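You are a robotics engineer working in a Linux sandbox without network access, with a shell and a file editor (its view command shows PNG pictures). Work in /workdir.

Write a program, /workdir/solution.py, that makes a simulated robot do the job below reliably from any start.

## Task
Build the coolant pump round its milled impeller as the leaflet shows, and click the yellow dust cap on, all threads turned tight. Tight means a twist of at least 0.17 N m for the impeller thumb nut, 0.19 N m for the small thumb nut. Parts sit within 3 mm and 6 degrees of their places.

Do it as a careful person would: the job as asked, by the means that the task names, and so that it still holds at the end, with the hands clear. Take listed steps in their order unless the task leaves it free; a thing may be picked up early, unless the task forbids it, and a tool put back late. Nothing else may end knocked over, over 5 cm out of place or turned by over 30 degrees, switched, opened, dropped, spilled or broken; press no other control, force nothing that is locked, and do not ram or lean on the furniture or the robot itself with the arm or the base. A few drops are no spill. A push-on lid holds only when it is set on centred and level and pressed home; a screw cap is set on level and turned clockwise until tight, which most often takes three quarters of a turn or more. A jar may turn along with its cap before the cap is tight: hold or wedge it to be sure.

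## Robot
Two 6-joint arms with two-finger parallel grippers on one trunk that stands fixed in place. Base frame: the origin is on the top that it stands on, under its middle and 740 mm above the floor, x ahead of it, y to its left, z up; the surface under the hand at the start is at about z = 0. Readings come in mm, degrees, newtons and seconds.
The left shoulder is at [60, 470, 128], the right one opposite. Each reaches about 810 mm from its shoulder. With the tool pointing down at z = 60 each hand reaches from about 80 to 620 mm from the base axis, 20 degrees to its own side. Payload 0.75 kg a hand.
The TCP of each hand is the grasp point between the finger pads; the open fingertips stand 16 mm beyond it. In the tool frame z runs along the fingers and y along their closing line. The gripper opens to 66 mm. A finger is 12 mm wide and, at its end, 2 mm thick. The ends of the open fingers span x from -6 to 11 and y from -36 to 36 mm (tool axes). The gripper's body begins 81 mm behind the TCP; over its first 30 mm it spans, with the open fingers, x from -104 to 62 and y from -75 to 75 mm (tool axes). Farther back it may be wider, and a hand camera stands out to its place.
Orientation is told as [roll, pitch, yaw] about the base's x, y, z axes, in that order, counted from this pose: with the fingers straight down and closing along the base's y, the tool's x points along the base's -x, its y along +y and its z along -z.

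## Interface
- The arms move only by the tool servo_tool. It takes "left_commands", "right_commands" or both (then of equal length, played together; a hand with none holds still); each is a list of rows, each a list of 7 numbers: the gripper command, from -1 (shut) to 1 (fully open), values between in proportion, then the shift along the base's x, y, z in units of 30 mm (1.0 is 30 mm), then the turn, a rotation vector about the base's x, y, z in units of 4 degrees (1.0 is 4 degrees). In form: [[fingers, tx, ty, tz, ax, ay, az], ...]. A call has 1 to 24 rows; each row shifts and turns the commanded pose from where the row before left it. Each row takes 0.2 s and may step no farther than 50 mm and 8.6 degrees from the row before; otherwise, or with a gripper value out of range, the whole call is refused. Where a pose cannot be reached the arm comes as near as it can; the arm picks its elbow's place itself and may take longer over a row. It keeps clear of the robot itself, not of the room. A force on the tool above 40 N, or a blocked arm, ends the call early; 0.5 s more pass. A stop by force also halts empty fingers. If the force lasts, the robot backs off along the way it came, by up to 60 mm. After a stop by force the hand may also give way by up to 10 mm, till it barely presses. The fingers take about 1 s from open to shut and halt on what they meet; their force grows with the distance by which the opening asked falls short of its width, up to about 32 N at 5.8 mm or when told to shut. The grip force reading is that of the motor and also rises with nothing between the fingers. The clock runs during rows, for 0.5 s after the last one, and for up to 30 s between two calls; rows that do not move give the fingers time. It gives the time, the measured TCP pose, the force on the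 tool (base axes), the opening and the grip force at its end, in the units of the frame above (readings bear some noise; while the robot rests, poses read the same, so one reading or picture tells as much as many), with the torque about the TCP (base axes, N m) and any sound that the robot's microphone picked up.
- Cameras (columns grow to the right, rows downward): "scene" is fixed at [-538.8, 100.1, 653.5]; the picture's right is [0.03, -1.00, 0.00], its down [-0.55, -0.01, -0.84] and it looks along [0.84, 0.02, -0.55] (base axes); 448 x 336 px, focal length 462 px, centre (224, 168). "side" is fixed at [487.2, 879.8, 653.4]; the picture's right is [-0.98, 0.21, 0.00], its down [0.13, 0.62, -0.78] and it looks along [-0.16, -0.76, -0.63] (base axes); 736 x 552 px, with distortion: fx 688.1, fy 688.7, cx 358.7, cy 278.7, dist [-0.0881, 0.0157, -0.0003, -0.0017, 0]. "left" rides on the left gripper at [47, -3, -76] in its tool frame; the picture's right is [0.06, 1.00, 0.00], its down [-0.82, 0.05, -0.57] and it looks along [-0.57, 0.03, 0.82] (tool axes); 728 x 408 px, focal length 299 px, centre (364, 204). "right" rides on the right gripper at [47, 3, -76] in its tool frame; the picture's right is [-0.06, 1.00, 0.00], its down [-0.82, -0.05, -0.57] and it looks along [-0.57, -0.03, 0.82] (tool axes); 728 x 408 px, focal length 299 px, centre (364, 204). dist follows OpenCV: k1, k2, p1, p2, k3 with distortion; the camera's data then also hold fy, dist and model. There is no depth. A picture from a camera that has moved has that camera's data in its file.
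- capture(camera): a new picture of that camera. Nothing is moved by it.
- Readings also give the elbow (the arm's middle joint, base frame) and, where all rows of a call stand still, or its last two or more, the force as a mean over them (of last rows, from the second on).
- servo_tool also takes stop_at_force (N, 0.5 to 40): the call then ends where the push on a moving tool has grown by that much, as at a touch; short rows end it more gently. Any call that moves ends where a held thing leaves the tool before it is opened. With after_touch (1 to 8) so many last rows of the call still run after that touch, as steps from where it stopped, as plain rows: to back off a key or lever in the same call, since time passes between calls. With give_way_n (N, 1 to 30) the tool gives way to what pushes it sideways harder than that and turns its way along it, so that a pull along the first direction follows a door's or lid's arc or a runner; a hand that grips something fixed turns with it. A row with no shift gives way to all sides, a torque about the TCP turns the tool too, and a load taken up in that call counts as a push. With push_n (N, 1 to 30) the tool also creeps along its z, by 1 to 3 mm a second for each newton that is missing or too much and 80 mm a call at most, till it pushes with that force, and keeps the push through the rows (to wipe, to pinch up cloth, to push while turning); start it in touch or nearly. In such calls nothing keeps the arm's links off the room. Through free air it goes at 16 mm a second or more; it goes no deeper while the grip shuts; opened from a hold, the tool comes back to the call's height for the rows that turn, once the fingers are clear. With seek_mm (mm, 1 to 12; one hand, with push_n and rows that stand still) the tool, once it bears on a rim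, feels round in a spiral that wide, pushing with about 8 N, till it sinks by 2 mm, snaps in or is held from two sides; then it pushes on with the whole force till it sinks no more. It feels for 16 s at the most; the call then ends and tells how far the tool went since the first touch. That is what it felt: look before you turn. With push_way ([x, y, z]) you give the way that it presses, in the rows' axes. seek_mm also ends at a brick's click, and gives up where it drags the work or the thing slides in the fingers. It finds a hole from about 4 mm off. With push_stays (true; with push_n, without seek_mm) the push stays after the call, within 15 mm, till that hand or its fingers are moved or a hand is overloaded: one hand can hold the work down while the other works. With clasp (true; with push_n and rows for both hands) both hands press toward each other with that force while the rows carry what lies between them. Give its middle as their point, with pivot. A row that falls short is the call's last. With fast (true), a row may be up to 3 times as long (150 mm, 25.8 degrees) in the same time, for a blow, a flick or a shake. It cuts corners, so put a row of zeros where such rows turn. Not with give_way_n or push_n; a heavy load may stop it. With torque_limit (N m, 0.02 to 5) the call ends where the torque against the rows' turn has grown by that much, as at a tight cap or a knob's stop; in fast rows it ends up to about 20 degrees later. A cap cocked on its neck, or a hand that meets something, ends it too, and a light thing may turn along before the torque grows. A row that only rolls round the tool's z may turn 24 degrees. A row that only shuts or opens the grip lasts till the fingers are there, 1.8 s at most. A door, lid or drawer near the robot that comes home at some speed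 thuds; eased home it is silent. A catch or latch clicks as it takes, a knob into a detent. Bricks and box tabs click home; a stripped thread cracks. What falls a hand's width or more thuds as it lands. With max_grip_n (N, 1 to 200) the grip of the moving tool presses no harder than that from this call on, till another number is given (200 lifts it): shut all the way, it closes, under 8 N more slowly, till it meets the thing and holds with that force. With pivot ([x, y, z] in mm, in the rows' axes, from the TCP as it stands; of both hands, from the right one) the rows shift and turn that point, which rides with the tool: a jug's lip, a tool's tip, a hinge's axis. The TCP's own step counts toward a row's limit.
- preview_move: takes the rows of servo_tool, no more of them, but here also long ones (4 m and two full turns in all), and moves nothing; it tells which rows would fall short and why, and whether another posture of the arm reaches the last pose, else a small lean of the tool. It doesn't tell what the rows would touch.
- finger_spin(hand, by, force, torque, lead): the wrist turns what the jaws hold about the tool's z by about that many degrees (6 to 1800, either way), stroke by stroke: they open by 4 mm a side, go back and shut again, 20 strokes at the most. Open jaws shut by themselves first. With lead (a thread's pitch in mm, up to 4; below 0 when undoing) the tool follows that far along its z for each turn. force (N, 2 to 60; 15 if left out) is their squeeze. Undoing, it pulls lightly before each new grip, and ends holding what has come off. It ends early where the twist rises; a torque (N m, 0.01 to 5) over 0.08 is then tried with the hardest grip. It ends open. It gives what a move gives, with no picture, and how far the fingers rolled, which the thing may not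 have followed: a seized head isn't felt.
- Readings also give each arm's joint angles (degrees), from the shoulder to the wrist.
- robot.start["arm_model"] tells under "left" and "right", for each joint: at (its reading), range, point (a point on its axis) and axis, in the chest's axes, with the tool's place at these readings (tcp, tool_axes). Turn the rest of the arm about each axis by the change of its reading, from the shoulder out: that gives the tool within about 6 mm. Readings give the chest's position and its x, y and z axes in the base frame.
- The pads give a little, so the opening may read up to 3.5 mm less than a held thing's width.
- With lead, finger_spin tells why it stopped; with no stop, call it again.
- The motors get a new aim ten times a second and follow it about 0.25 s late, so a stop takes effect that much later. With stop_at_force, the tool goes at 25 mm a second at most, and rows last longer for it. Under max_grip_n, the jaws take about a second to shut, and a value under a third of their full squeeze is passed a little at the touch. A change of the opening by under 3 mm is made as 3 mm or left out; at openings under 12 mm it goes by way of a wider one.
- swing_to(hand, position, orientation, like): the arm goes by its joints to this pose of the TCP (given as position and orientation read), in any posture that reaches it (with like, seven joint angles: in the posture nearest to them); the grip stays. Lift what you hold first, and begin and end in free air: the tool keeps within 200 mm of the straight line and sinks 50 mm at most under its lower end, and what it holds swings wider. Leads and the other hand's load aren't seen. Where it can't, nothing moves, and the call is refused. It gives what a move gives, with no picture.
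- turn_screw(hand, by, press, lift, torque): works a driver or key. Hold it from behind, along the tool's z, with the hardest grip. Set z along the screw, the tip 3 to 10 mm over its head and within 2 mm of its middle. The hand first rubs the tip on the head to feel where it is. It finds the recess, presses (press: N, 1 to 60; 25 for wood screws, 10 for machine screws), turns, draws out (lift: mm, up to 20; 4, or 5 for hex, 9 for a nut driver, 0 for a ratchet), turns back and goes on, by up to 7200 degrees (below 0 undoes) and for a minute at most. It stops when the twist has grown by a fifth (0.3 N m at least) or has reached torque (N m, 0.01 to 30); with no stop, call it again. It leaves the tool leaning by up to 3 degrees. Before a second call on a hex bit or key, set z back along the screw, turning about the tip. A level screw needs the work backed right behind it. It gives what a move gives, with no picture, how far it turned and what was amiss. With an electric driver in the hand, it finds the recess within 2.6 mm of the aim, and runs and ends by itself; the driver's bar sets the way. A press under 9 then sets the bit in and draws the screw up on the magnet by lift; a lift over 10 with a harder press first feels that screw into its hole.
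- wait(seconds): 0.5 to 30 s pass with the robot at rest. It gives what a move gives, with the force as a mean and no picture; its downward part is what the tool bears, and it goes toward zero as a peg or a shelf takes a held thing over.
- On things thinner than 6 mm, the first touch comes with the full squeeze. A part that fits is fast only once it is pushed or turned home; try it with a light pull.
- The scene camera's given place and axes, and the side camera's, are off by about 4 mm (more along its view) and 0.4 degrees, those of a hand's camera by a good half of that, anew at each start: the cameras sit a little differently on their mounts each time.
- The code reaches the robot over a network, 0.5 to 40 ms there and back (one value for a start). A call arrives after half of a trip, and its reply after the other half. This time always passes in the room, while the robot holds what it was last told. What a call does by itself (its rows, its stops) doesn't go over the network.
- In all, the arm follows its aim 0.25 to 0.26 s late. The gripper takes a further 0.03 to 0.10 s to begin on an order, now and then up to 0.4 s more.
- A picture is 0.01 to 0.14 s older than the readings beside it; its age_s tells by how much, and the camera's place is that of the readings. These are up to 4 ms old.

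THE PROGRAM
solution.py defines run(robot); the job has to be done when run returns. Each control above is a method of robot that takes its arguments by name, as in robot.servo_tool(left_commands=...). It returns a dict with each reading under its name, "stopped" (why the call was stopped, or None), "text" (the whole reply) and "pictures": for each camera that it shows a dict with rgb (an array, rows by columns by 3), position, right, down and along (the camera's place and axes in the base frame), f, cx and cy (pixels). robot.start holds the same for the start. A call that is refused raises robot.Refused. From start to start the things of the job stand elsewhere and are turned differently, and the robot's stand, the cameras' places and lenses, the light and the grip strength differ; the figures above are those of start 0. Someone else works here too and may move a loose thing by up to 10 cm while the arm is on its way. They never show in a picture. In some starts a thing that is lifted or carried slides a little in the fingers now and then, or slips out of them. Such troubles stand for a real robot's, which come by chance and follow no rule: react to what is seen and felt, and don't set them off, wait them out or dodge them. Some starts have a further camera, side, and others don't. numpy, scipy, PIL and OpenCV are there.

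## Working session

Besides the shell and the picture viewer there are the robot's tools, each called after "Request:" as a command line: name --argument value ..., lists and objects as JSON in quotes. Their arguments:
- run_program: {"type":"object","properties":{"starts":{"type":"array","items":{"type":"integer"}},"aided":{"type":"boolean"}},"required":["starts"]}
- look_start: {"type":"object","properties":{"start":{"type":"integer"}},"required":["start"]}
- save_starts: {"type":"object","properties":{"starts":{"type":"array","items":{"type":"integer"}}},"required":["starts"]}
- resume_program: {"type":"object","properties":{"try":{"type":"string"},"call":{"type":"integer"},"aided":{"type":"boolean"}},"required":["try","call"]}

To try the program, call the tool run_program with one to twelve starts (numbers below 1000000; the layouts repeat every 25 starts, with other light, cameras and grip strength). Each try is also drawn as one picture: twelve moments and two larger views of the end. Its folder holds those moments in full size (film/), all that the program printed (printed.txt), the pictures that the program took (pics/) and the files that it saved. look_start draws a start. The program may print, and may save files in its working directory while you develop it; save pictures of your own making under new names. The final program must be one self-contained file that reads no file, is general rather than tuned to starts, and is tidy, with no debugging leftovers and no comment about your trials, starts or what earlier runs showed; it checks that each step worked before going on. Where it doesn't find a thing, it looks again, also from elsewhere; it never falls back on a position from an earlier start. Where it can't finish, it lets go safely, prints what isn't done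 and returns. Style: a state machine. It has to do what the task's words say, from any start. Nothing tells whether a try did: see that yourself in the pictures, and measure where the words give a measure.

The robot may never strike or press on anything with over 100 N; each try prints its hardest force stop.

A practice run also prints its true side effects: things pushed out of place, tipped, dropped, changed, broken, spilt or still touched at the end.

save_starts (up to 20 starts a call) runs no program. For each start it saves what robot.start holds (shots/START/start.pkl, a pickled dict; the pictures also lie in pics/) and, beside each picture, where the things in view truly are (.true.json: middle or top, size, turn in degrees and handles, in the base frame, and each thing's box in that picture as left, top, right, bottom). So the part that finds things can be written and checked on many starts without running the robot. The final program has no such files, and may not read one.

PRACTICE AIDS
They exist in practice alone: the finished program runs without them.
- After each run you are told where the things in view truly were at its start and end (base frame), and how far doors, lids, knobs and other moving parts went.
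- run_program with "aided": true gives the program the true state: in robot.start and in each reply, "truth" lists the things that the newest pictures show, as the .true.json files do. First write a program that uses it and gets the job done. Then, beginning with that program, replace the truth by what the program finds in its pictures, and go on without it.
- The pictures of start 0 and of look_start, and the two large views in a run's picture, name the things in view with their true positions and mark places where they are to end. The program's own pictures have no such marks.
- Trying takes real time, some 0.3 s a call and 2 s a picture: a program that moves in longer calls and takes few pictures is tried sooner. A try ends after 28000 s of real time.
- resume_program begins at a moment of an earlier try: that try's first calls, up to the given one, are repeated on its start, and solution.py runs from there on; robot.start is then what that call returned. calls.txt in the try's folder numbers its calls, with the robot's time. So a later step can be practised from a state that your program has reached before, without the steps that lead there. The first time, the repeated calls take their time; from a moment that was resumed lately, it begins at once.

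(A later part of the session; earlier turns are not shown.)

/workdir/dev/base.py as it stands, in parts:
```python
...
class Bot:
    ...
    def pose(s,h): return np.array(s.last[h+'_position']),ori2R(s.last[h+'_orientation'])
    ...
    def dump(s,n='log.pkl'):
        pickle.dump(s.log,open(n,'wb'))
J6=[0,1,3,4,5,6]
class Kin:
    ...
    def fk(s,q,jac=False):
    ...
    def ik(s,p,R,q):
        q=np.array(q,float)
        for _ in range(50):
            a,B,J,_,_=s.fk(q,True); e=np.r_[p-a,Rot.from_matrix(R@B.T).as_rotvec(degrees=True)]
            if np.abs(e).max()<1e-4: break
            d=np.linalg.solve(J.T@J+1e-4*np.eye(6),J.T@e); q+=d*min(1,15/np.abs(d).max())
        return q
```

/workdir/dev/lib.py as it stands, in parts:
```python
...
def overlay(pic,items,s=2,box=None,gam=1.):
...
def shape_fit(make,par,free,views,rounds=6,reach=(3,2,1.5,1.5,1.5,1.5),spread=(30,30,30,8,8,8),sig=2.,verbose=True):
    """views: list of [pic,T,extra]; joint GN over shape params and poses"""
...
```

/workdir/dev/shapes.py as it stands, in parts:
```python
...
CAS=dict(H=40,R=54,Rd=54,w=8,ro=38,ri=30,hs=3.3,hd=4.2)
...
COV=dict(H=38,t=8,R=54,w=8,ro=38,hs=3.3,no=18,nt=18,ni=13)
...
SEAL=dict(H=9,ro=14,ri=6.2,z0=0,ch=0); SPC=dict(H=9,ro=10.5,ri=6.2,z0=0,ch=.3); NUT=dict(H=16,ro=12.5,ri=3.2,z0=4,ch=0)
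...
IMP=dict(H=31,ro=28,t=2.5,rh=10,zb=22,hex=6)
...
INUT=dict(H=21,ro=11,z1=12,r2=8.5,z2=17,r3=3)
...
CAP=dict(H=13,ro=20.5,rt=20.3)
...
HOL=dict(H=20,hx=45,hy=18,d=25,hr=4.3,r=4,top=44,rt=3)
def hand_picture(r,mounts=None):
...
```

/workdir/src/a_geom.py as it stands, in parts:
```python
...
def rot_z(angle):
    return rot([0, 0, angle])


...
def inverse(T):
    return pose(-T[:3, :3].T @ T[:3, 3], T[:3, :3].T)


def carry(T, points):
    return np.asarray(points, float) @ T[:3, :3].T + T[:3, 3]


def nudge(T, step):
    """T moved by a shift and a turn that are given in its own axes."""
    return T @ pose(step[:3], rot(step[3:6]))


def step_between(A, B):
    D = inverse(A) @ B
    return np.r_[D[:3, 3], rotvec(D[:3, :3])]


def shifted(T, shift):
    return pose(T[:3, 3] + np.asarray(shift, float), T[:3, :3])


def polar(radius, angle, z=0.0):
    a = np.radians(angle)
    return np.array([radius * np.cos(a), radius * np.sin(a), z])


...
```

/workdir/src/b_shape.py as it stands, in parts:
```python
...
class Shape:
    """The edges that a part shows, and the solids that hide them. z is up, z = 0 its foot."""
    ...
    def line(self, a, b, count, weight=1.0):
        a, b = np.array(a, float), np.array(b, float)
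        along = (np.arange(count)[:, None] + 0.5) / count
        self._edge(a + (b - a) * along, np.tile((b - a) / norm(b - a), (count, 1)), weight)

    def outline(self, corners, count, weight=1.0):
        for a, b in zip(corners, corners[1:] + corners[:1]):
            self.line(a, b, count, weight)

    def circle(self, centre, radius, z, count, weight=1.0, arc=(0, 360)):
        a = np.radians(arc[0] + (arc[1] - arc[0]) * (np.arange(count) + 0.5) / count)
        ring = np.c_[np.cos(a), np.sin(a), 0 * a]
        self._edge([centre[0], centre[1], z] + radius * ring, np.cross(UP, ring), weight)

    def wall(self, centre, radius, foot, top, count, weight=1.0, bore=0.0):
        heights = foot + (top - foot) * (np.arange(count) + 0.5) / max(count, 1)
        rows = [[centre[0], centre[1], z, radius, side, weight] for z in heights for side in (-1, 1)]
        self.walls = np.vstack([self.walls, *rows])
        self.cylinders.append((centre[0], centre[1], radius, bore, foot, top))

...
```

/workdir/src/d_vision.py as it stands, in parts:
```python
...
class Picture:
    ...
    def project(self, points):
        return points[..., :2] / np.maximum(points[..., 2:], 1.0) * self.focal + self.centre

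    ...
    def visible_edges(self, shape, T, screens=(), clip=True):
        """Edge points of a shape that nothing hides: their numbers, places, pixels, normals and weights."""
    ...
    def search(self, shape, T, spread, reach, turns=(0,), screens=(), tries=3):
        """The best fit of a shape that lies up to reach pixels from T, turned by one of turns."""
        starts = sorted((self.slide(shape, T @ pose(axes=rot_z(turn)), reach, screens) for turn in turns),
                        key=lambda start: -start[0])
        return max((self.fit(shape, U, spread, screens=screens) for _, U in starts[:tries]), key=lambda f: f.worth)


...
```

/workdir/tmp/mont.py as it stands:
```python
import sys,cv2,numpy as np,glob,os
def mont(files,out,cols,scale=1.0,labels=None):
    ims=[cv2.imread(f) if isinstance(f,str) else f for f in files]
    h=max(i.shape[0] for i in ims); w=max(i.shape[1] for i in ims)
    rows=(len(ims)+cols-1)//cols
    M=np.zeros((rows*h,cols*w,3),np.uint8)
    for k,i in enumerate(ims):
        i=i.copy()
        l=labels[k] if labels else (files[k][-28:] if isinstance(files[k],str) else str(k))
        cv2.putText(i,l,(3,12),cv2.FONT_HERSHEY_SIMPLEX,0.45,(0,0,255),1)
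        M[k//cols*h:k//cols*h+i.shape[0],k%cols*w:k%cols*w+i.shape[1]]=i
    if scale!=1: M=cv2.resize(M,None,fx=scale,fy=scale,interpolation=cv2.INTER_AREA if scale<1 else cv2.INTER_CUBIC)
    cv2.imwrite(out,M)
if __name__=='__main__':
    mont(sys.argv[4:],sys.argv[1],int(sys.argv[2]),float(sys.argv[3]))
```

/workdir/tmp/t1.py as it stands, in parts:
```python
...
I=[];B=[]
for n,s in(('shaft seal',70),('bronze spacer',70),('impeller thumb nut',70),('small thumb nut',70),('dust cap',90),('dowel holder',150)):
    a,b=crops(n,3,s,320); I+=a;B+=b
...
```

```bash
cd /workdir; cat > tmp/t6.py <<'E'
exec(open('dev/lib.py').read())
ns={}; exec(open('dev/base.py').read(),ns); Kin=ns['Kin']; J6=ns['J6']
from scipy.optimize import least_squares
D=pickle.load(open('tmp/cal.pkl','rb'))
def grav(K,q):
    p,R,J,A,P=K.fk(q,True)
    # masses: upper arm, forearm, wrist+gripper
    M=[(0.8,(P[1]+P[2])/2,1),(0.75,(P[2]+P[4])/2,3),(0.1,P[4],4),(0.75,P[4]+(p-P[4])*.45+R[:,0]*-10,5)]
    tau=np.zeros(6)
    for m,c,last in M:
        for j in range(last+1): tau[j]+=np.cross(c-P[j],[0,0,-9.81*m])@A[j]/1000
    return tau
def run_fit(d,key,terms,show=False):
    K=Kin(d[0]['st'],d[0]['h']); mount=nudge(MOUNTS[d[0]['h']],np.mean([step_between(MOUNTS[d[0]['h']],x['mount']) for x in d],0))
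    G=[grav(K,x[key]) for x in d]; Gm=np.mean(G,0)
    names=[];sig=[]
    def add(n,s): names.append(n); sig.extend(s)
    blocks={'off':[3]*6,'ped':[.4,.4,.3,.02,.02,.4],'sag':[0,.3,.3,.5,.5,0],'tool':[1,1,1,.4,.4,.4],'tool2':[3,3,3,3,3,3],'lash':[.3]*6,'scale':[.02],'base':[3,3,3,1,1,1],'gain':[.01]*6,'fric':[.3]*6}
    sig=np.concatenate([blocks[t] for t in terms]); 
    def un(z):
        o={t:np.zeros(len(b)) for t,b in blocks.items()}; i=0
        for t in terms: o[t]=z[i:i+len(blocks[t])]*blocks[t]; i+=len(blocks[t])
        return o
    def err(z):
        o=un(z); E=[]
        for x,g in zip(d,G):
            e=x['qc']-x['q2']
            q=x[key]+o['off']+o['sag']*g+o['lash']*np.sign(e)+o['gain']*(x[key]-d[0][key])+o['fric']*np.clip(e,-1.5,1.5)
            p,R=K.fk(q); C=nudge(np.eye(4),o['base'])@nudge(pose(p,R),o['tool']+o['tool2'])@mount
            T=x['T'].copy(); T[:3,3]*=1+o['scale'][0]
            E.append(step_between(T,inverse(C)@nudge(x['W'],o['ped'])))
        return np.array(E)
    def res(z):
        E=err(z); return np.r_[(E/[.4,.4,.4,.15,.15,.1]).ravel(),z]
    z=least_squares(res,np.zeros(len(sig)),loss='soft_l1',f_scale=2).x
    print(d[0]['run'],d[0]['h'],key,terms,'rms',np.sqrt((err(z)**2).mean(0)))
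    if show:
        for t in terms: print('     ',t,np.round(un(z)[t],3))
    return err(z)
if __name__=='__main__':
  for run in('006_start0','006_start4','006_start14'):
    d=[x for x in D if x['run']==run and x['h']=='left']
    run_fit(d,'q',['off','ped','tool'])
    run_fit(d,'q2',['off','ped','tool'],1)
    run_fit(d,'q2',['off','ped','tool','sag'],1)
    run_fit(d,'q2',['off','ped','tool','sag','lash'],1)
    run_fit(d,'q2',['off','ped','tool2','sag','base','scale'],1)
E
python3 tmp/t6.py
```

```text
006_start0 left q ['off', 'ped', 'tool'] rms [0.35 0.35 0.49 0.06 0.1  0.07]
006_start0 left q2 ['off', 'ped', 'tool'] rms [0.26 0.28 0.45 0.05 0.08 0.05]
      off [-1.46 -0.39  0.19  2.6   0.84  4.38]
      ped [-0.06 -0.7   0.1   0.01  0.02  0.55]
      tool [ 0.86  0.14 -3.2   0.17  0.03 -0.06]
006_start0 left q2 ['off', 'ped', 'tool', 'sag'] rms [0.24 0.27 0.44 0.07 0.09 0.04]
      off [-1.47 -0.17  0.14  2.59  0.95  4.39]
      ped [-0.01 -0.37 -0.01  0.01  0.02  0.56]
      tool [ 0.83  0.17 -2.66  0.19  0.01 -0.06]
      sag [-0.   -0.03 -0.04  0.1   0.26  0.  ]
006_start0 left q2 ['off', 'ped', 'tool', 'sag', 'lash'] rms [0.2  0.28 0.43 0.07 0.08 0.04]
      off [-1.47 -0.21 -0.23  2.59  0.97  4.36]
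      ped [-0.01 -0.37 -0.01  0.01  0.02  0.57]
      tool [ 0.82  0.15 -2.59  0.19  0.01 -0.06]
      sag [-0.   -0.02  0.06  0.11  0.23  0.  ]
      lash [ 0.01 -0.01  0.01  0.01 -0.01  0.04]
006_start0 left q2 ['off', 'ped', 'tool2', 'sag', 'base', 'scale'] rms [0.13 0.15 0.17 0.05 0.06 0.03]
      off [-1.25 -0.53  0.07  2.37  1.01  2.23]
      ped [ 0.01 -0.    0.   -0.    0.    0.04]
      tool2 [-0.3   0.04  0.2   0.15  0.01 -2.23]
      sag [0.   0.01 0.03 0.07 0.02 0.  ]
      base [ 0.48  0.14 -0.42 -0.2   0.25 -0.29]
      scale [-0.02]
006_start4 left q ['off', 'ped', 'tool'] rms [0.32 0.39 0.52 0.12 0.08 0.08]
006_start4 left q2 ['off', 'ped', 'tool'] rms [0.23 0.34 0.37 0.1  0.08 0.06]
      off [ 0.58  0.11  0.19 -1.75  0.17  0.71]
      ped [-0.27 -2.4   0.09 -0.   -0.01 -0.07]
      tool [ 0.85 -0.22 -2.9   0.11 -0.02 -0.01]
006_start4 left q2 ['off', 'ped', 'tool', 'sag'] rms [0.22 0.3  0.33 0.1  0.1  0.05]
      off [ 0.53  0.92 -0.53 -1.76  0.31  0.68]
      ped [-0.15 -0.52 -0.1   0.01 -0.01 -0.04]
      tool [ 1.   -0.19 -3.01  0.12 -0.06 -0.01]
      sag [ 0.   -0.06  0.04 -0.16  0.17  0.  ]
006_start4 left q2 ['off', 'ped', 'tool', 'sag', 'lash'] rms [0.22 0.26 0.33 0.1  0.09 0.04]
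      off [ 0.54  0.92 -0.45 -1.76  0.31  0.71]
      ped [-0.15 -0.51 -0.1   0.01 -0.01 -0.03]
      tool [ 1.03 -0.16 -3.06  0.1  -0.04 -0.01]
      sag [ 0.   -0.06  0.03 -0.12  0.13 -0.  ]
      lash [-0.01 -0.    0.01 -0.03 -0.02 -0.03]
006_start4 left q2 ['off', 'ped', 'tool2', 'sag', 'base', 'scale'] rms [0.13 0.16 0.2  0.08 0.08 0.06]
      off [ 0.33  0.52  0.01 -1.6   0.35  0.38]
      ped [-0.01 -0.01  0.02 -0.   -0.   -0.04]
      tool2 [-0.03 -0.22 -0.15  0.13 -0.06 -0.38]
      sag [ 0.   -0.04 -0.03  0.05  0.1   0.  ]
      base [ 0.13 -0.95 -1.91  0.06 -0.18 -0.27]
      scale [-0.01]
006_start14 left q ['off', 'ped', 'tool'] rms [0.33 0.41 0.64 0.09 0.05 0.06]
006_start14 left q2 ['off', 'ped', 'tool'] rms [0.26 0.22 0.48 0.06 0.05 0.06]
      off [ 0.12 -0.11 -0.02  0.49 -0.89  4.2 ]
      ped [ 0.43  2.29  0.13 -0.01  0.   -0.25]
      tool [ 0.62 -0.19 -1.67  0.16  0.01 -0.06]
006_start14 left q2 ['off', 'ped', 'tool', 'sag'] rms [0.26 0.21 0.39 0.08 0.08 0.05]
      off [ 0.15 -1.14  0.87  0.56 -0.9   4.28]
      ped [ 0.25  0.61  0.13 -0.01 -0.   -0.2 ]
      tool [ 0.42 -0.19 -0.11  0.17  0.   -0.06]
      sag [ 0.    0.08 -0.13  0.72  0.58  0.  ]
006_start14 left q2 ['off', 'ped', 'tool', 'sag', 'lash'] rms [0.26 0.21 0.37 0.08 0.08 0.05]
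      off [ 0.15 -1.19  0.92  0.56 -0.9   4.3 ]
      ped [ 0.25  0.61  0.12 -0.01 -0.   -0.2 ]
      tool [ 0.43 -0.18 -0.13  0.17  0.   -0.06]
      sag [ 0.    0.09 -0.15  0.71  0.58 -0.  ]
      lash [ 0.   -0.02 -0.01  0.   -0.01 -0.02]
006_start14 left q2 ['off', 'ped', 'tool2', 'sag', 'base', 'scale'] rms [0.13 0.14 0.12 0.05 0.05 0.04]
      off [ 0.21  0.42 -0.48  0.58 -0.69  2.15]
      ped [ 0.01  0.02  0.01 -0.   -0.    0.01]
      tool2 [-0.36 -0.12  0.36  0.16 -0.   -2.15]
      sag [-0.   -0.    0.01  0.15  0.2  -0.  ]
      base [-0.28  0.98 -0.68 -0.29 -0.23  0.35]
      scale [-0.02]
```

```bash
cd /workdir; cat > tmp/t7.py <<'E'
exec(open('tmp/t6.py').read().split("if __name__")[0])
np.set_printoptions(precision=4)
for run in('006_start0','006_start4','006_start14'):
  for h in MOUNTS:
    d=[x for x in D if x['run']==run and x['h']==h]
    run_fit(d,'q2',['off','ped','tool','scale'],1)
    run_fit(d,'q2',['off','ped','tool','scale','sag'],1)
E
python3 tmp/t7.py
```

```text
006_start0 left q2 ['off', 'ped', 'tool', 'scale'] rms [0.2144 0.2627 0.3305 0.0521 0.0956 0.0498]
      off [-1.445 -0.368  0.197  2.569  0.816  4.367]
      ped [-0.069 -0.811  0.216  0.004  0.034  0.518]
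      tool [ 0.042  0.179 -0.421  0.176  0.03  -0.063]
      scale [-0.012]
006_start0 left q2 ['off', 'ped', 'tool', 'scale', 'sag'] rms [0.1907 0.2466 0.3082 0.0666 0.0975 0.0412]
      off [-1.451 -0.128 -0.551  2.567  0.912  4.381]
      ped [-0.003 -0.321  0.096  0.005  0.032  0.538]
      tool [-0.019  0.195  0.1    0.193  0.012 -0.063]
      scale [-0.012]
      sag [-0.    -0.022  0.153  0.071  0.066  0.   ]
006_start0 right q2 ['off', 'ped', 'tool', 'scale'] rms [0.2486 0.142  0.2788 0.0706 0.1296 0.0529]
      off [-0.44   0.448 -0.196 -0.6    1.926 -2.981]
      ped [ 0.618  0.179 -0.035 -0.003  0.004 -0.668]
      tool [ 0.049  0.437 -0.354 -0.066 -0.057 -0.047]
      scale [-0.014]
006_start0 right q2 ['off', 'ped', 'tool', 'scale', 'sag'] rms [0.1886 0.1237 0.1668 0.0748 0.1178 0.0507]
      off [-0.442  0.919 -0.416 -0.595  1.913 -2.991]
      ped [ 0.271  0.067 -0.07  -0.003  0.005 -0.662]
      tool [-0.06   0.391 -0.164 -0.07  -0.084 -0.047]
      scale [-0.015]
      sag [-0.    -0.044  0.01  -0.068  0.451  0.   ]
006_start4 left q2 ['off', 'ped', 'tool', 'scale'] rms [0.1779 0.2804 0.3296 0.0969 0.0847 0.0587]
      off [ 0.579  0.157  0.167 -1.738  0.169  0.704]
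      ped [-0.27  -2.441  0.208 -0.005 -0.01  -0.07 ]
      tool [ 0.067 -0.238 -0.518  0.107 -0.031 -0.013]
      scale [-0.011]
006_start4 left q2 ['off', 'ped', 'tool', 'scale', 'sag'] rms [0.1856 0.2148 0.1973 0.0939 0.1023 0.0501]
      off [ 0.519  1.084 -0.795 -1.742  0.31   0.676]
      ped [-0.122 -0.399  0.006 -0.001 -0.011 -0.036]
      tool [ 0.116 -0.203 -0.293  0.122 -0.077 -0.012]
      scale [-0.013]
      sag [-0.    -0.07   0.099 -0.177  0.067  0.   ]
006_start4 right q2 ['off', 'ped', 'tool', 'scale'] rms [0.1636 0.2526 0.2297 0.1014 0.101  0.0557]
      off [-1.467  0.    -0.03   2.736  1.617 -2.919]
      ped [-0.424 -0.23   0.266  0.016 -0.005 -0.826]
      tool [ 0.016  0.155 -0.127 -0.096  0.024 -0.047]
      scale [-0.014]
006_start4 right q2 ['off', 'ped', 'tool', 'scale', 'sag'] rms [0.1724 0.1635 0.1971 0.0933 0.0892 0.0504]
      off [-1.475 -0.243 -0.339  2.733  1.688 -2.893]
      ped [-0.168 -0.137  0.164  0.013 -0.004 -0.854]
      tool [-0.014  0.213  0.502 -0.105  0.015 -0.046]
      scale [-0.012]
      sag [-0.     0.013  0.101  0.438 -0.048  0.   ]
006_start14 left q2 ['off', 'ped', 'tool', 'scale'] rms [0.1623 0.1864 0.201  0.0705 0.0504 0.0619]
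      off [ 0.116 -0.01  -0.036  0.488 -0.939  4.155]
      ped [ 0.428  2.37   0.273 -0.015  0.003 -0.278]
      tool [-0.227 -0.128  0.965  0.165  0.004 -0.061]
      scale [-0.014]
006_start14 left q2 ['off', 'ped', 'tool', 'scale', 'sag'] rms [0.1679 0.1836 0.189  0.0824 0.0672 0.0559]
      off [ 0.148 -0.831  0.403  0.543 -0.937  4.231]
      ped [ 0.315  0.884  0.245 -0.014  0.002 -0.241]
      tool [-0.227 -0.135  1.743  0.175  0.    -0.062]
      scale [-0.012]
      sag [-0.     0.06  -0.023  0.598  0.314  0.   ]
006_start14 right q2 ['off', 'ped', 'tool', 'scale'] rms [0.3175 0.3944 0.3849 0.1497 0.1477 0.1334]
      off [-0.236  0.417  0.185  0.519 -0.07   1.492]
      ped [-0.146 -0.051  0.31  -0.023 -0.018  0.173]
      tool [-0.147  0.203  0.148 -0.129 -0.083  0.026]
      scale [-0.016]
006_start14 right q2 ['off', 'ped', 'tool', 'scale', 'sag'] rms [0.3201 0.2977 0.36   0.1489 0.1452 0.1164]
      off [-0.248  0.4   -1.135  0.568 -0.029  1.507]
      ped [-0.155 -0.058  0.205 -0.024 -0.016  0.155]
      tool [-0.186  0.232  0.637 -0.129 -0.093  0.026]
      scale [-0.016]
      sag [ 0.     0.     0.359  0.293 -0.223  0.   ]
```

```bash
cd /workdir; cat >> dev/shapes.py <<'E'
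PED=dict(px=62,py=64,pz=39,pb=25,bx=79,by=66.5,bz=10,b0=4,hR=52,hr=4.2,sR=53.1,sr=2.76,st=2.0,sz=100.8,r1=5.9,z1=56.9,r2=5.55,z2=80,r3=3.93,z3=98.7,r4=3.0)
E
cat > tmp/t8.py <<'E'
exec(open('dev/lib.py').read()); exec(open('dev/shapes.py').read())
ns={}; exec(open('dev/base.py').read(),ns); Kin=ns['Kin']; J6=ns['J6']
OFF={('0','left'):[-1.445,-.368,.197,2.569,.816,4.367],('0','right'):[-.44,.448,-.196,-.6,1.926,-2.981],('4','left'):[.579,.157,.167,-1.738,.169,.704],('4','right'):[-1.467,0,-.03,2.736,1.617,-2.919],('14','left'):[.116,-.01,-.036,.488,-.939,4.155],('14','right'):[-.236,.417,.185,.519,-.07,1.492]}
out=[]
for run in('004_start0','006_start0','006_start4','006_start14'):
    s=run.split('start')[1]
    L=pickle.load(open(f'runs/{run}/log.pkl','rb')); st=pickle.load(open(f"shots/{s}/start.pkl",'rb'))
    caps=[r for t,r in L if t=='cap' and list(r['pictures'])[0] in MOUNTS]; del L
    truth={}
    for r in caps:
        for t in r['truth']: truth[(t['name'],tuple(t['centre']))]=t
    for r in caps[:40 if run[:3]=='004' else 32]:
        pic=hand_picture(r); h=pic.hand; K=Kin(st,h); q=np.array(r['last'][h+'_joint angles'])[J6]
        tool=pic.told@inverse(MOUNTS[h]); q2=K.ik(tool[:3,3],tool[:3,:3],q)
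        cam=pose(*K.fk(q2+OFF[s,h]))@shifted(pic.mount,[0,0,0])
        out.append((run,r['pictures'],r['last'],cam,pic.mount,list(truth.values())))
pickle.dump(out,open('tmp/allviews.pkl','wb'))
E
python3 tmp/t8.py
cat > tmp/t9.py <<'E'
exec(open('dev/lib.py').read()); exec(open('dev/shapes.py').read())
A=pickle.load(open('tmp/allviews.pkl','rb'))
def collect(name,make,par,turns,maxz,n=14):
    c=[]
    for run,pics,last,cam,mount,truth in A:
        for t in truth:
            if t['name']!=name: continue
            T=inverse(cam)@pose([*t['centre'][:2],0],rot_z(t['yaw'])); x=carry(T,[0,0,t['size'][2]/2]); uv=x[:2]/x[2]*299+[364,204]
            if 0<x[2]<maxz and 10<uv[0]<718 and 5<uv[1]<400: c.append((x[2],pics,last,cam,mount,T))
    c.sort(key=lambda a:a[0]); V=[]
    for z,pics,last,cam,mount,T in c:
        pic=hand_picture({'pictures':pics,'last':last},{list(pics)[0]:mount}); pic.camera=cam; sh=make(par)
        vis=len(pic.visible_edges(sh,T)[0])/max(1,len(pic.visible_edges(sh,T,clip=False)[0]))
        if vis<.7: continue
        f=pic.search(sh,T,(10,10,.7,.2,.2,5),30 if name in('pump casing','inlet cover') else 12,turns=turns)
        print(name,'z %.0f share %.2f'%(z,f.share),step_between(T,f.T))
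        pic._edge_maps=None
        if f.share>.3: V.append([pic,f.T])
        if len(V)>=n: break
    return V
def show(V,make,p,size,k=4):
    ims=[]
    for v in V[:k]:
        x=carry(v[1],[0,0,10]); uv=v[0].project(x); w=size*299/x[2]; s=480/w
        im=overlay(v[0],[(make(p),v[1])],s); im=cv2.copyMakeBorder(im,600,600,600,600,0); c=(uv*s+600).astype(int)
        ims.append(im[c[1]-240:c[1]+240,c[0]-240:c[0]+240])
    return ims
if __name__=='__main__':
    ims=[]
    for name,make,par,fixed,turns,size in(('pump casing',m_casing,dict(CAS,R=53,Rd=52,w=9.5,ro=37.5),['H'],range(0,360,30),190),('inlet cover',m_cover,dict(COV,R=53,w=9.5,ro=37.5),['H'],range(0,120,30),160),('milled impeller',m_imp,IMP,['zb'],range(0,60,15),90)):
        V=collect(name,make,par,turns,400,8)
        p=shape_fit(make,par,[k for k in par if k not in fixed],V,spread=(10,10,.1,.1,.1,5),reach=(5,4,3,2,1.5,1.5,1.5),rounds=7)
        print({k:round(float(v),2) for k,v in p.items()}); ims+=show(V,make,p,size)
    mont(ims,'tmp/a.png',4,1)
E
python3 tmp/t9.py
```

```text
pump casing z 132 share 0.59 [  -4.7    -2.22   -0.09   -0.03    0.24 -119.68]
pump casing z 140 share 0.60 [  -4.69   -0.84    0.79    0.04    0.34 -119.63]
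pump casing z 154 share 0.78 [-6.28 -4.81  0.2   0.11  0.39  1.46]
pump casing z 228 share 0.81 [-4.21 -3.66  0.83  0.14  0.04  0.24]
pump casing z 256 share 0.77 [-3.87 -1.29 -1.15 -0.   -0.08 -0.24]
pump casing z 266 share 0.82 [ -1.3   -1.75  -1.64  -0.35   0.07 119.78]
pump casing z 272 share 0.79 [-3.62 -0.84 -0.81 -0.04 -0.06 -0.2 ]
pump casing z 282 share 0.81 [-1.2   0.09 -1.06  0.02  0.02  0.63]
share [0.73 0.75 0.8  0.87 0.82 0.85 0.83 0.84]
R=52.95±0.04, Rd=51.96±0.08, w=9.31±0.02, ro=37.88±0.03, ri=29.93±0.04, hs=3.54±0.04, hd=4.45±0.06
{'H': 40.0, 'R': 52.95, 'Rd': 51.96, 'w': 9.31, 'ro': 37.88, 'ri': 29.93, 'hs': 3.54, 'hd': 4.45}
inlet cover z 143 share 0.71 [  3.81 -12.78  -0.6   -0.05   0.02  -0.91]
inlet cover z 145 share 0.70 [  2.45 -12.05  -0.94  -0.     0.05  -1.03]
inlet cover z 146 share 0.57 [  3.42 -12.83  -0.78  -0.21  -0.03  -0.79]
inlet cover z 185 share 0.75 [  2.73 -13.23  -1.27   0.05  -0.11  -0.85]
inlet cover z 196 share 0.72 [  0.88 -11.95   0.34  -0.02  -0.07  -0.49]
inlet cover z 197 share 0.76 [ -1.15 -10.79   0.18  -0.05  -0.     0.15]
inlet cover z 199 share 0.78 [ -0.89 -12.58  -0.62  -0.13   0.06   0.17]
inlet cover z 200 share 0.79 [ 1.69 -9.96 -0.25  0.05  0.03 -1.27]
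share [0.92 0.88 0.91 0.9  0.86 0.87 0.92 0.89]
t=7.81±0.06, R=52.86±0.05, w=9.47±0.04, ro=37.87±0.04, hs=3.46±0.05, no=17.45±0.06, nt=16.87±0.05, ni=12.75±0.04
{'H': 38.0, 't': 7.81, 'R': 52.86, 'w': 9.47, 'ro': 37.87, 'hs': 3.46, 'no': 17.45, 'nt': 16.87, 'ni': 12.75}
milled impeller z 142 share 0.66 [-3.37  0.23  0.13  0.2   0.01 30.34]
milled impeller z 151 share 0.78 [-4.53  1.9   0.51 -0.03 -0.06 20.62]
milled impeller z 158 share 0.77 [-3.96  0.85  0.53  0.12 -0.09 30.58]
milled impeller z 287 share 0.85 [-3.66 -3.18 -0.07  0.    0.   19.51]
milled impeller z 292 share 0.81 [-3.1  -1.57  0.15  0.    0.03 30.24]
milled impeller z 295 share 0.78 [ 2.65  0.85  0.04 -0.02 -0.   -0.56]
milled impeller z 315 share 0.81 [-6.91  3.76  0.22 -0.01 -0.01 17.22]
milled impeller z 316 share 0.83 [-4.91  1.28  0.35 -0.03 -0.03 29.37]
share [0.85 0.9  0.89 0.94 0.9  0.81 0.88 0.88]
H=29.37±0.07, ro=28.29±0.05, t=0.10±0.09, rh=10.63±0.05, hex=5.98±0.06
{'H': 29.37, 'ro': 28.29, 't': 0.1, 'rh': 10.63, 'zb': 22.0, 'hex': 5.98}
```

View /workdir/tmp/a.png

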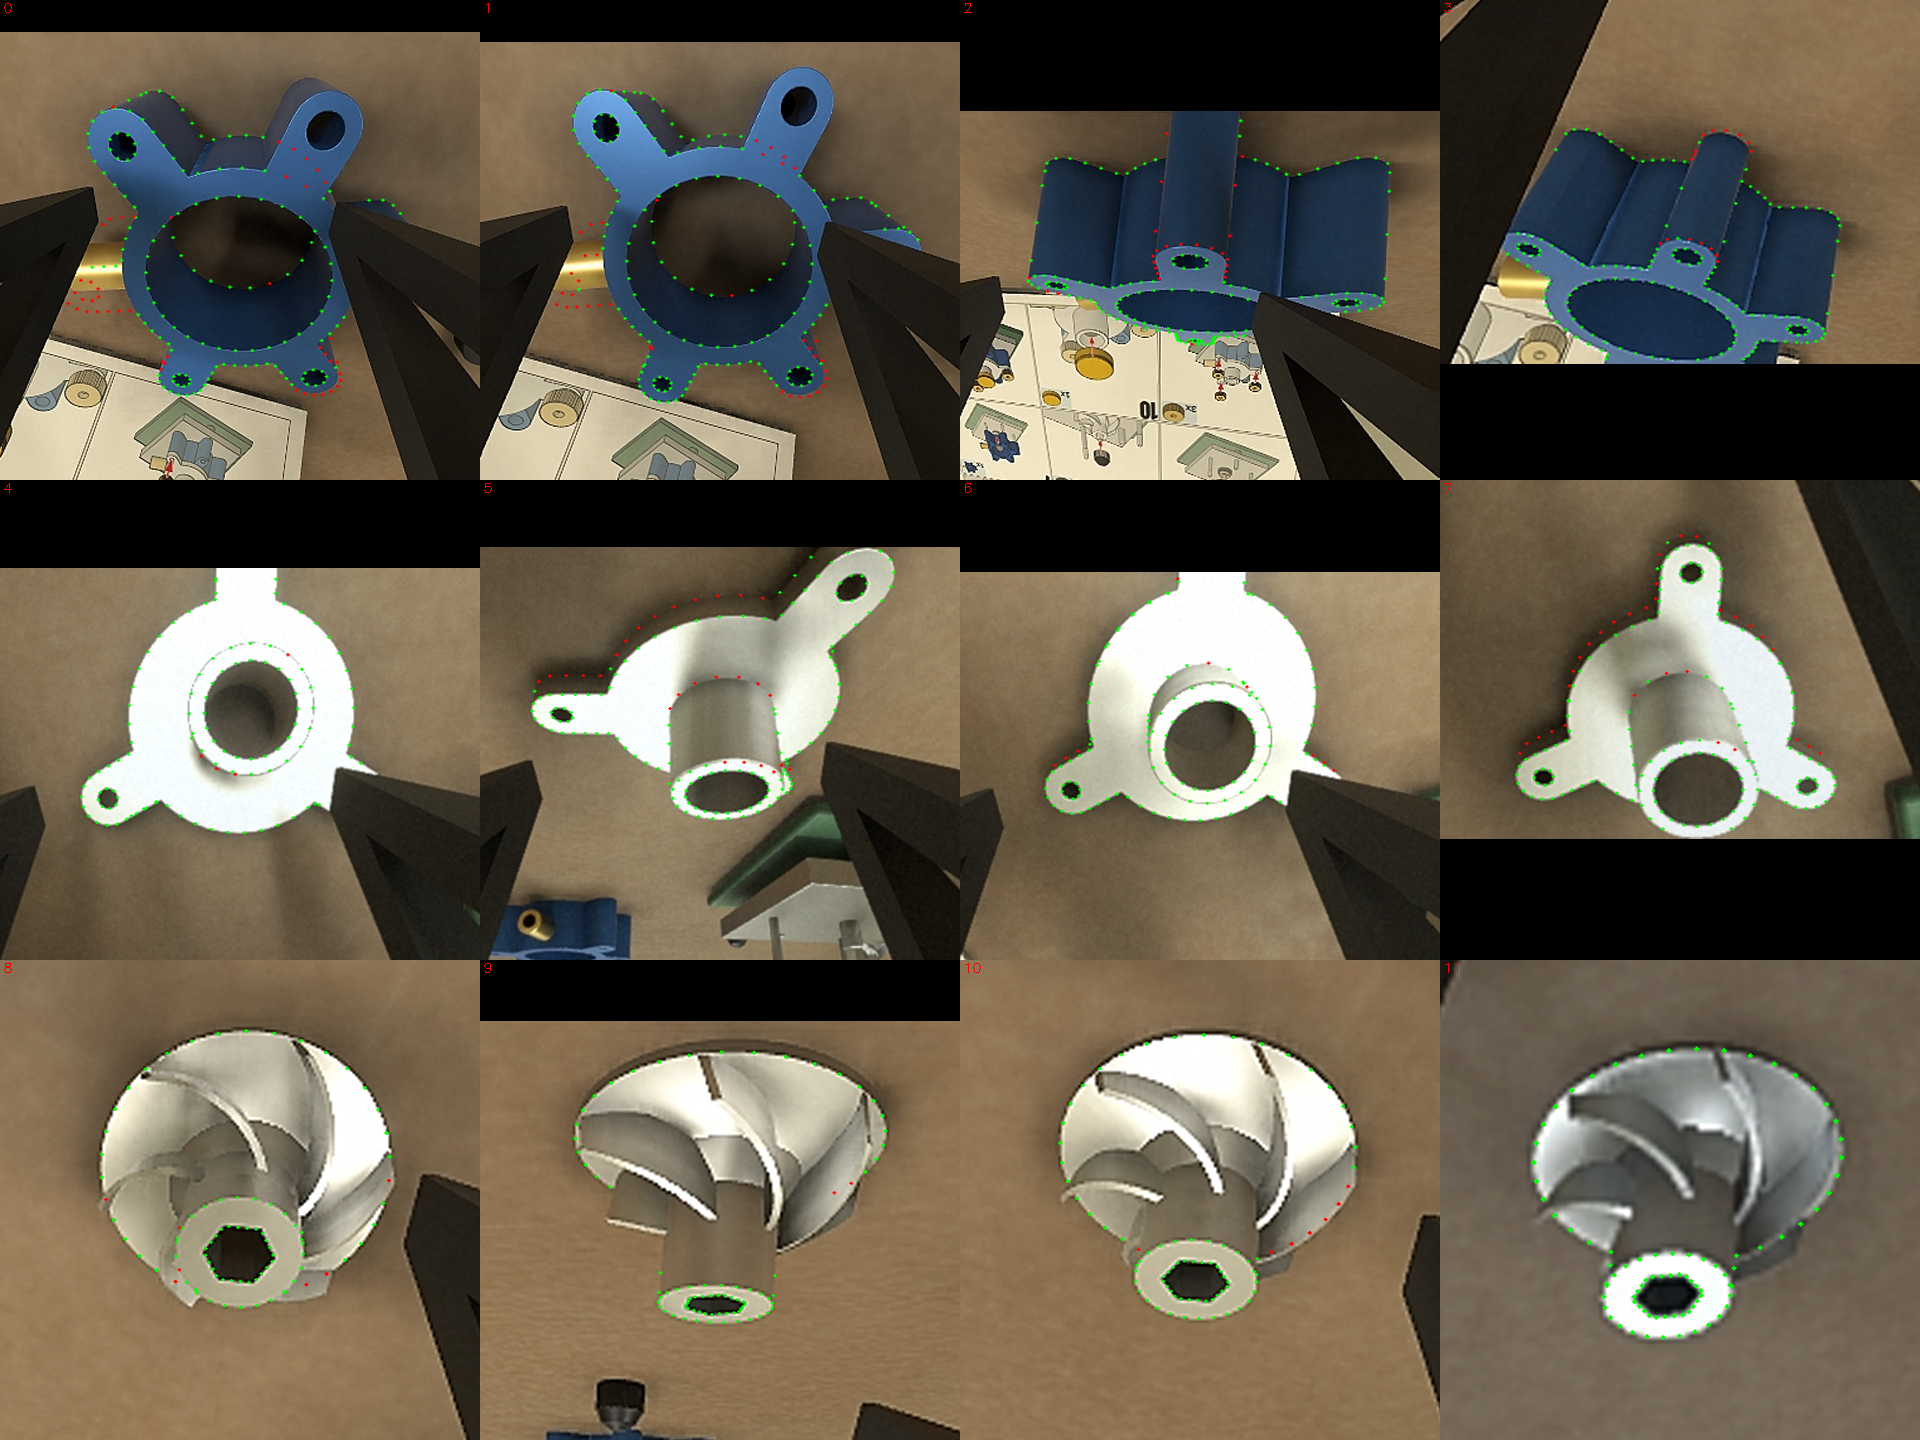

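```bash
cd /workdir; cat >> dev/shapes.py <<'E'
def eared(s,z,ears,ring,n,wt=1.):
    ears=sorted(ears)
    for (a,R,w),(b,_,w2) in zip(ears,ears[1:]+[(ears[0][0]+360,*ears[0][1:])]):
        c=polar(R,a,z); s.circle(c,w,z,n+2,wt,(a-90,a+90))
        for sg in(-1,1): s.line(polar(np.sqrt(ring**2-w**2),a,z)+polar(sg*w,a+90),c+polar(sg*w,a+90),n//2+1,wt)
        s.circle((0,0),ring,z,max(3,int((b-a)/12)),wt,(a+np.degrees(np.arcsin(w/ring)),b-np.degrees(np.arcsin(w2/ring))))
def m_casing(p):
    s=Shape(); O=(0,0); H=p['H']; E=[(a,p['R'],p['w']) for a in(90,210,330)]+[(a,p['Rd'],p['wd']) for a in(150,270)]
    eared(s,H,E,p['ro'],6); eared(s,p['z0'],E,p['ro'],4,.4)
    s.circle(O,p['ri'],H,30); s.circle(O,p['ri'],p['z0'],20,.4); s.wall(O,p['ro'],p['z0'],H,3,.5,p['ri'])
    for a,R,w in E:
        s.circle(polar(R,a),p['hs'] if a%120==90 else p['hd'],H,8)
        s.wall(polar(R,a),w,p['z0'],H,3,.5); s.box(polar((R+p['ro']-3)/2,a),a,(R-p['ro']+3)/2,w,p['z0'],H)
    for sg in(-1,1): s.line(polar(40,30,p['oz'])+polar(sg*p['or'],120),polar(p['ol'],30,p['oz'])+polar(sg*p['or'],120),4,.5)
    s.line(polar(p['ol'],30,p['oz']+.7*p['or'])+polar(-.6*p['or'],120),polar(p['ol'],30,p['oz']+.7*p['or'])+polar(.6*p['or'],120),3,.5)
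    return s
CAS=dict(H=40,z0=0,R=53,Rd=52,w=9.5,wd=8.5,ro=37.9,ri=30,hs=3.5,hd=4.45,oz=20,ol=64,**{'or':8})
COV={'H': 38.0, 't': 7.9, 'R': 53, 'w': 9.5, 'ro': 37.9, 'hs': 3.46, 'no': 17.5, 'nt': 16.9, 'ni': 12.75}
def m_imp(p):
    s=Shape(); O=(0,0); H=p['H']
    s.circle(O,p['ro'],p['t'],36,.7); s.wall(O,p['ro'],0,p['t'],0); s.wall(O,p['rh'],0,H,0,bore=5); s.wall(O,22,0,11,0); s.circle(O,p['rh'],H,24)
    s.wall(O,p['rh'],p['zb'],H,2,.5,5)
    s.outline([tuple(polar(p['hex'],a,H)) for a in range(0,360,60)],4)
    return s
IMP=dict(H=31,ro=28,t=2,rh=10.5,zb=22,hex=6)
E
cat > tmp/t10.py <<'E'
exec(open('tmp/t9.py').read().split("if __name__")[0].replace("turns=turns)","turns=turns,tries=6)").replace("print(name,'z","0 and print(name,'z"))
ims=[]
for name,make,par,fixed,turns,size in(('pump casing',m_casing,CAS,['H','R'],range(0,360,30),190),('milled impeller',m_imp,IMP,['zb','H','ro'],range(0,60,15),90),
  ('shaft seal',m_ring,SEAL,['H','ro'],[0],50),('bronze spacer',m_ring,SPC,['H','ro'],[0],50),('small thumb nut',m_ring,NUT,['H','ro'],[0],50),('impeller thumb nut',m_inut,INUT,['ro'],[0],50),('dust cap',m_cap,CAP,['ro'],[0],70),('dowel holder',m_holder,HOL,['hx','H'],[0],130)):
    V=collect(name,make,par,turns,330,10); T0=[v[1].copy() for v in V]; print(name,len(V))
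    p=shape_fit(make,par,[k for k in par if k not in fixed],V,spread=(10,10,1,.1,.1,5),reach=(5,4,3,2,1.5,1.5,1.5),rounds=7)
    print({k:round(float(v),2) for k,v in p.items()},'z',np.array([(v[0].camera@v[1])[2,3] for v in V])); ims+=show(V,make,p,size,3)
mont(ims,'tmp/a.png',6,.7)
E
python3 tmp/t10.py
```

```text
pump casing 10
share [0.89 0.89 0.92 0.94 0.87 0.91 0.9  0.88 0.91 0.91]
z0=0.16±0.07, Rd=52.05±0.05, w=9.48±0.03, wd=8.95±0.02, ro=37.99±0.04, ri=30.02±0.04, hs=3.54±0.04, hd=4.57±0.04, oz=19.93±0.28, ol=64.21±0.47, or=8.14±0.24
{'H': 40.0, 'z0': 0.16, 'R': 53.0, 'Rd': 52.05, 'w': 9.48, 'wd': 8.95, 'ro': 37.99, 'ri': 30.02, 'hs': 3.54, 'hd': 4.57, 'oz': 19.93, 'ol': 64.21, 'or': 8.14} z [-0.11  1.    0.17  0.84 -1.83 -2.86 -1.47 -1.7   0.3   0.59]
milled impeller 9
share [0.88 0.94 0.93 0.96 0.95 0.87 0.94 0.93 0.89]
t=1.96±0.09, rh=10.51±0.04, hex=5.93±0.06
{'H': 31.0, 'ro': 28.0, 't': 1.96, 'rh': 10.51, 'zb': 22.0, 'hex': 5.93} z [ 0.47  0.16  0.32 -1.26 -0.71 -1.04 -0.83 -0.18 -3.95]
shaft seal 10
share [0.39 0.87 0.86 0.81 0.8  0.84 0.78 0.81 0.84 0.81]
ri=6.15±0.04, z0=0.71±0.12, ch=0.45±0.07
{'H': 9.0, 'ro': 14.0, 'ri': 6.15, 'z0': 0.71, 'ch': 0.45} z [ 0.89  2.79  1.19  1.39 -2.87 -1.97 -2.11 -2.89 -1.56 -3.73]
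bronze spacer 10
share [0.83 0.87 0.81 0.88 0.82 0.8  0.84 0.87 0.88 0.91]
ri=6.15±0.04, z0=0.22±0.11, ch=0.58±0.06
{'H': 9.0, 'ro': 10.5, 'ri': 6.15, 'z0': 0.22, 'ch': 0.58} z [-2.33 -2.69 -3.15 -8.56 -4.1  -2.01 -5.26 -5.77 -1.75 -7.28]
small thumb nut 10
share [0.76 0.76 0.87 0.79 0.76 0.85 0.87 0.89 0.89 0.94]
ri=3.27±0.03, z0=5.03±0.10, ch=0.31±0.04
{'H': 16.0, 'ro': 12.5, 'ri': 3.27, 'z0': 5.03, 'ch': 0.31} z [-2.95 -4.07 -4.92 -4.03 -3.08 -4.6  -8.72 -6.37 -6.61 -7.37]
impeller thumb nut 10
share [0.74 0.69 0.76 0.84 0.84 0.85 0.74 0.81 0.81 0.63]
H=20.49±0.11, z1=11.58±0.12, r2=8.09±0.04, z2=17.26±0.11, r3=3.03±0.06
{'H': 20.49, 'ro': 11.0, 'z1': 11.58, 'r2': 8.09, 'z2': 17.26, 'r3': 3.03} z [-0.34 -5.06  0.14 -0.28 -1.42 -1.82 -1.21 -0.8  -2.01 -4.43]
dust cap 7
share [0.88 0.96 0.85 0.93 0.92 0.9  0.88]
H=11.91±0.10, rt=20.59±0.05
{'H': 11.91, 'ro': 20.5, 'rt': 20.59} z [ 0.04 -1.34 -0.92  0.06 -2.43 -1.73 -2.17]
dowel holder 10
share [0.9  0.85 0.93 0.9  0.85 0.81 0.87 0.83 0.89 0.85]
hy=18.00±0.03, d=24.98±0.04, hr=4.84±0.06, r=3.92±0.04, top=44.14±0.08, rt=2.83±0.04
{'H': 20.0, 'hx': 45.0, 'hy': 18.0, 'd': 24.98, 'hr': 4.84, 'r': 3.92, 'top': 44.14, 'rt': 2.83} z [ 0.3  -0.74 -0.95  0.17 -1.36 -0.73 -0.83  0.16 -0.76 -0.75]
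```

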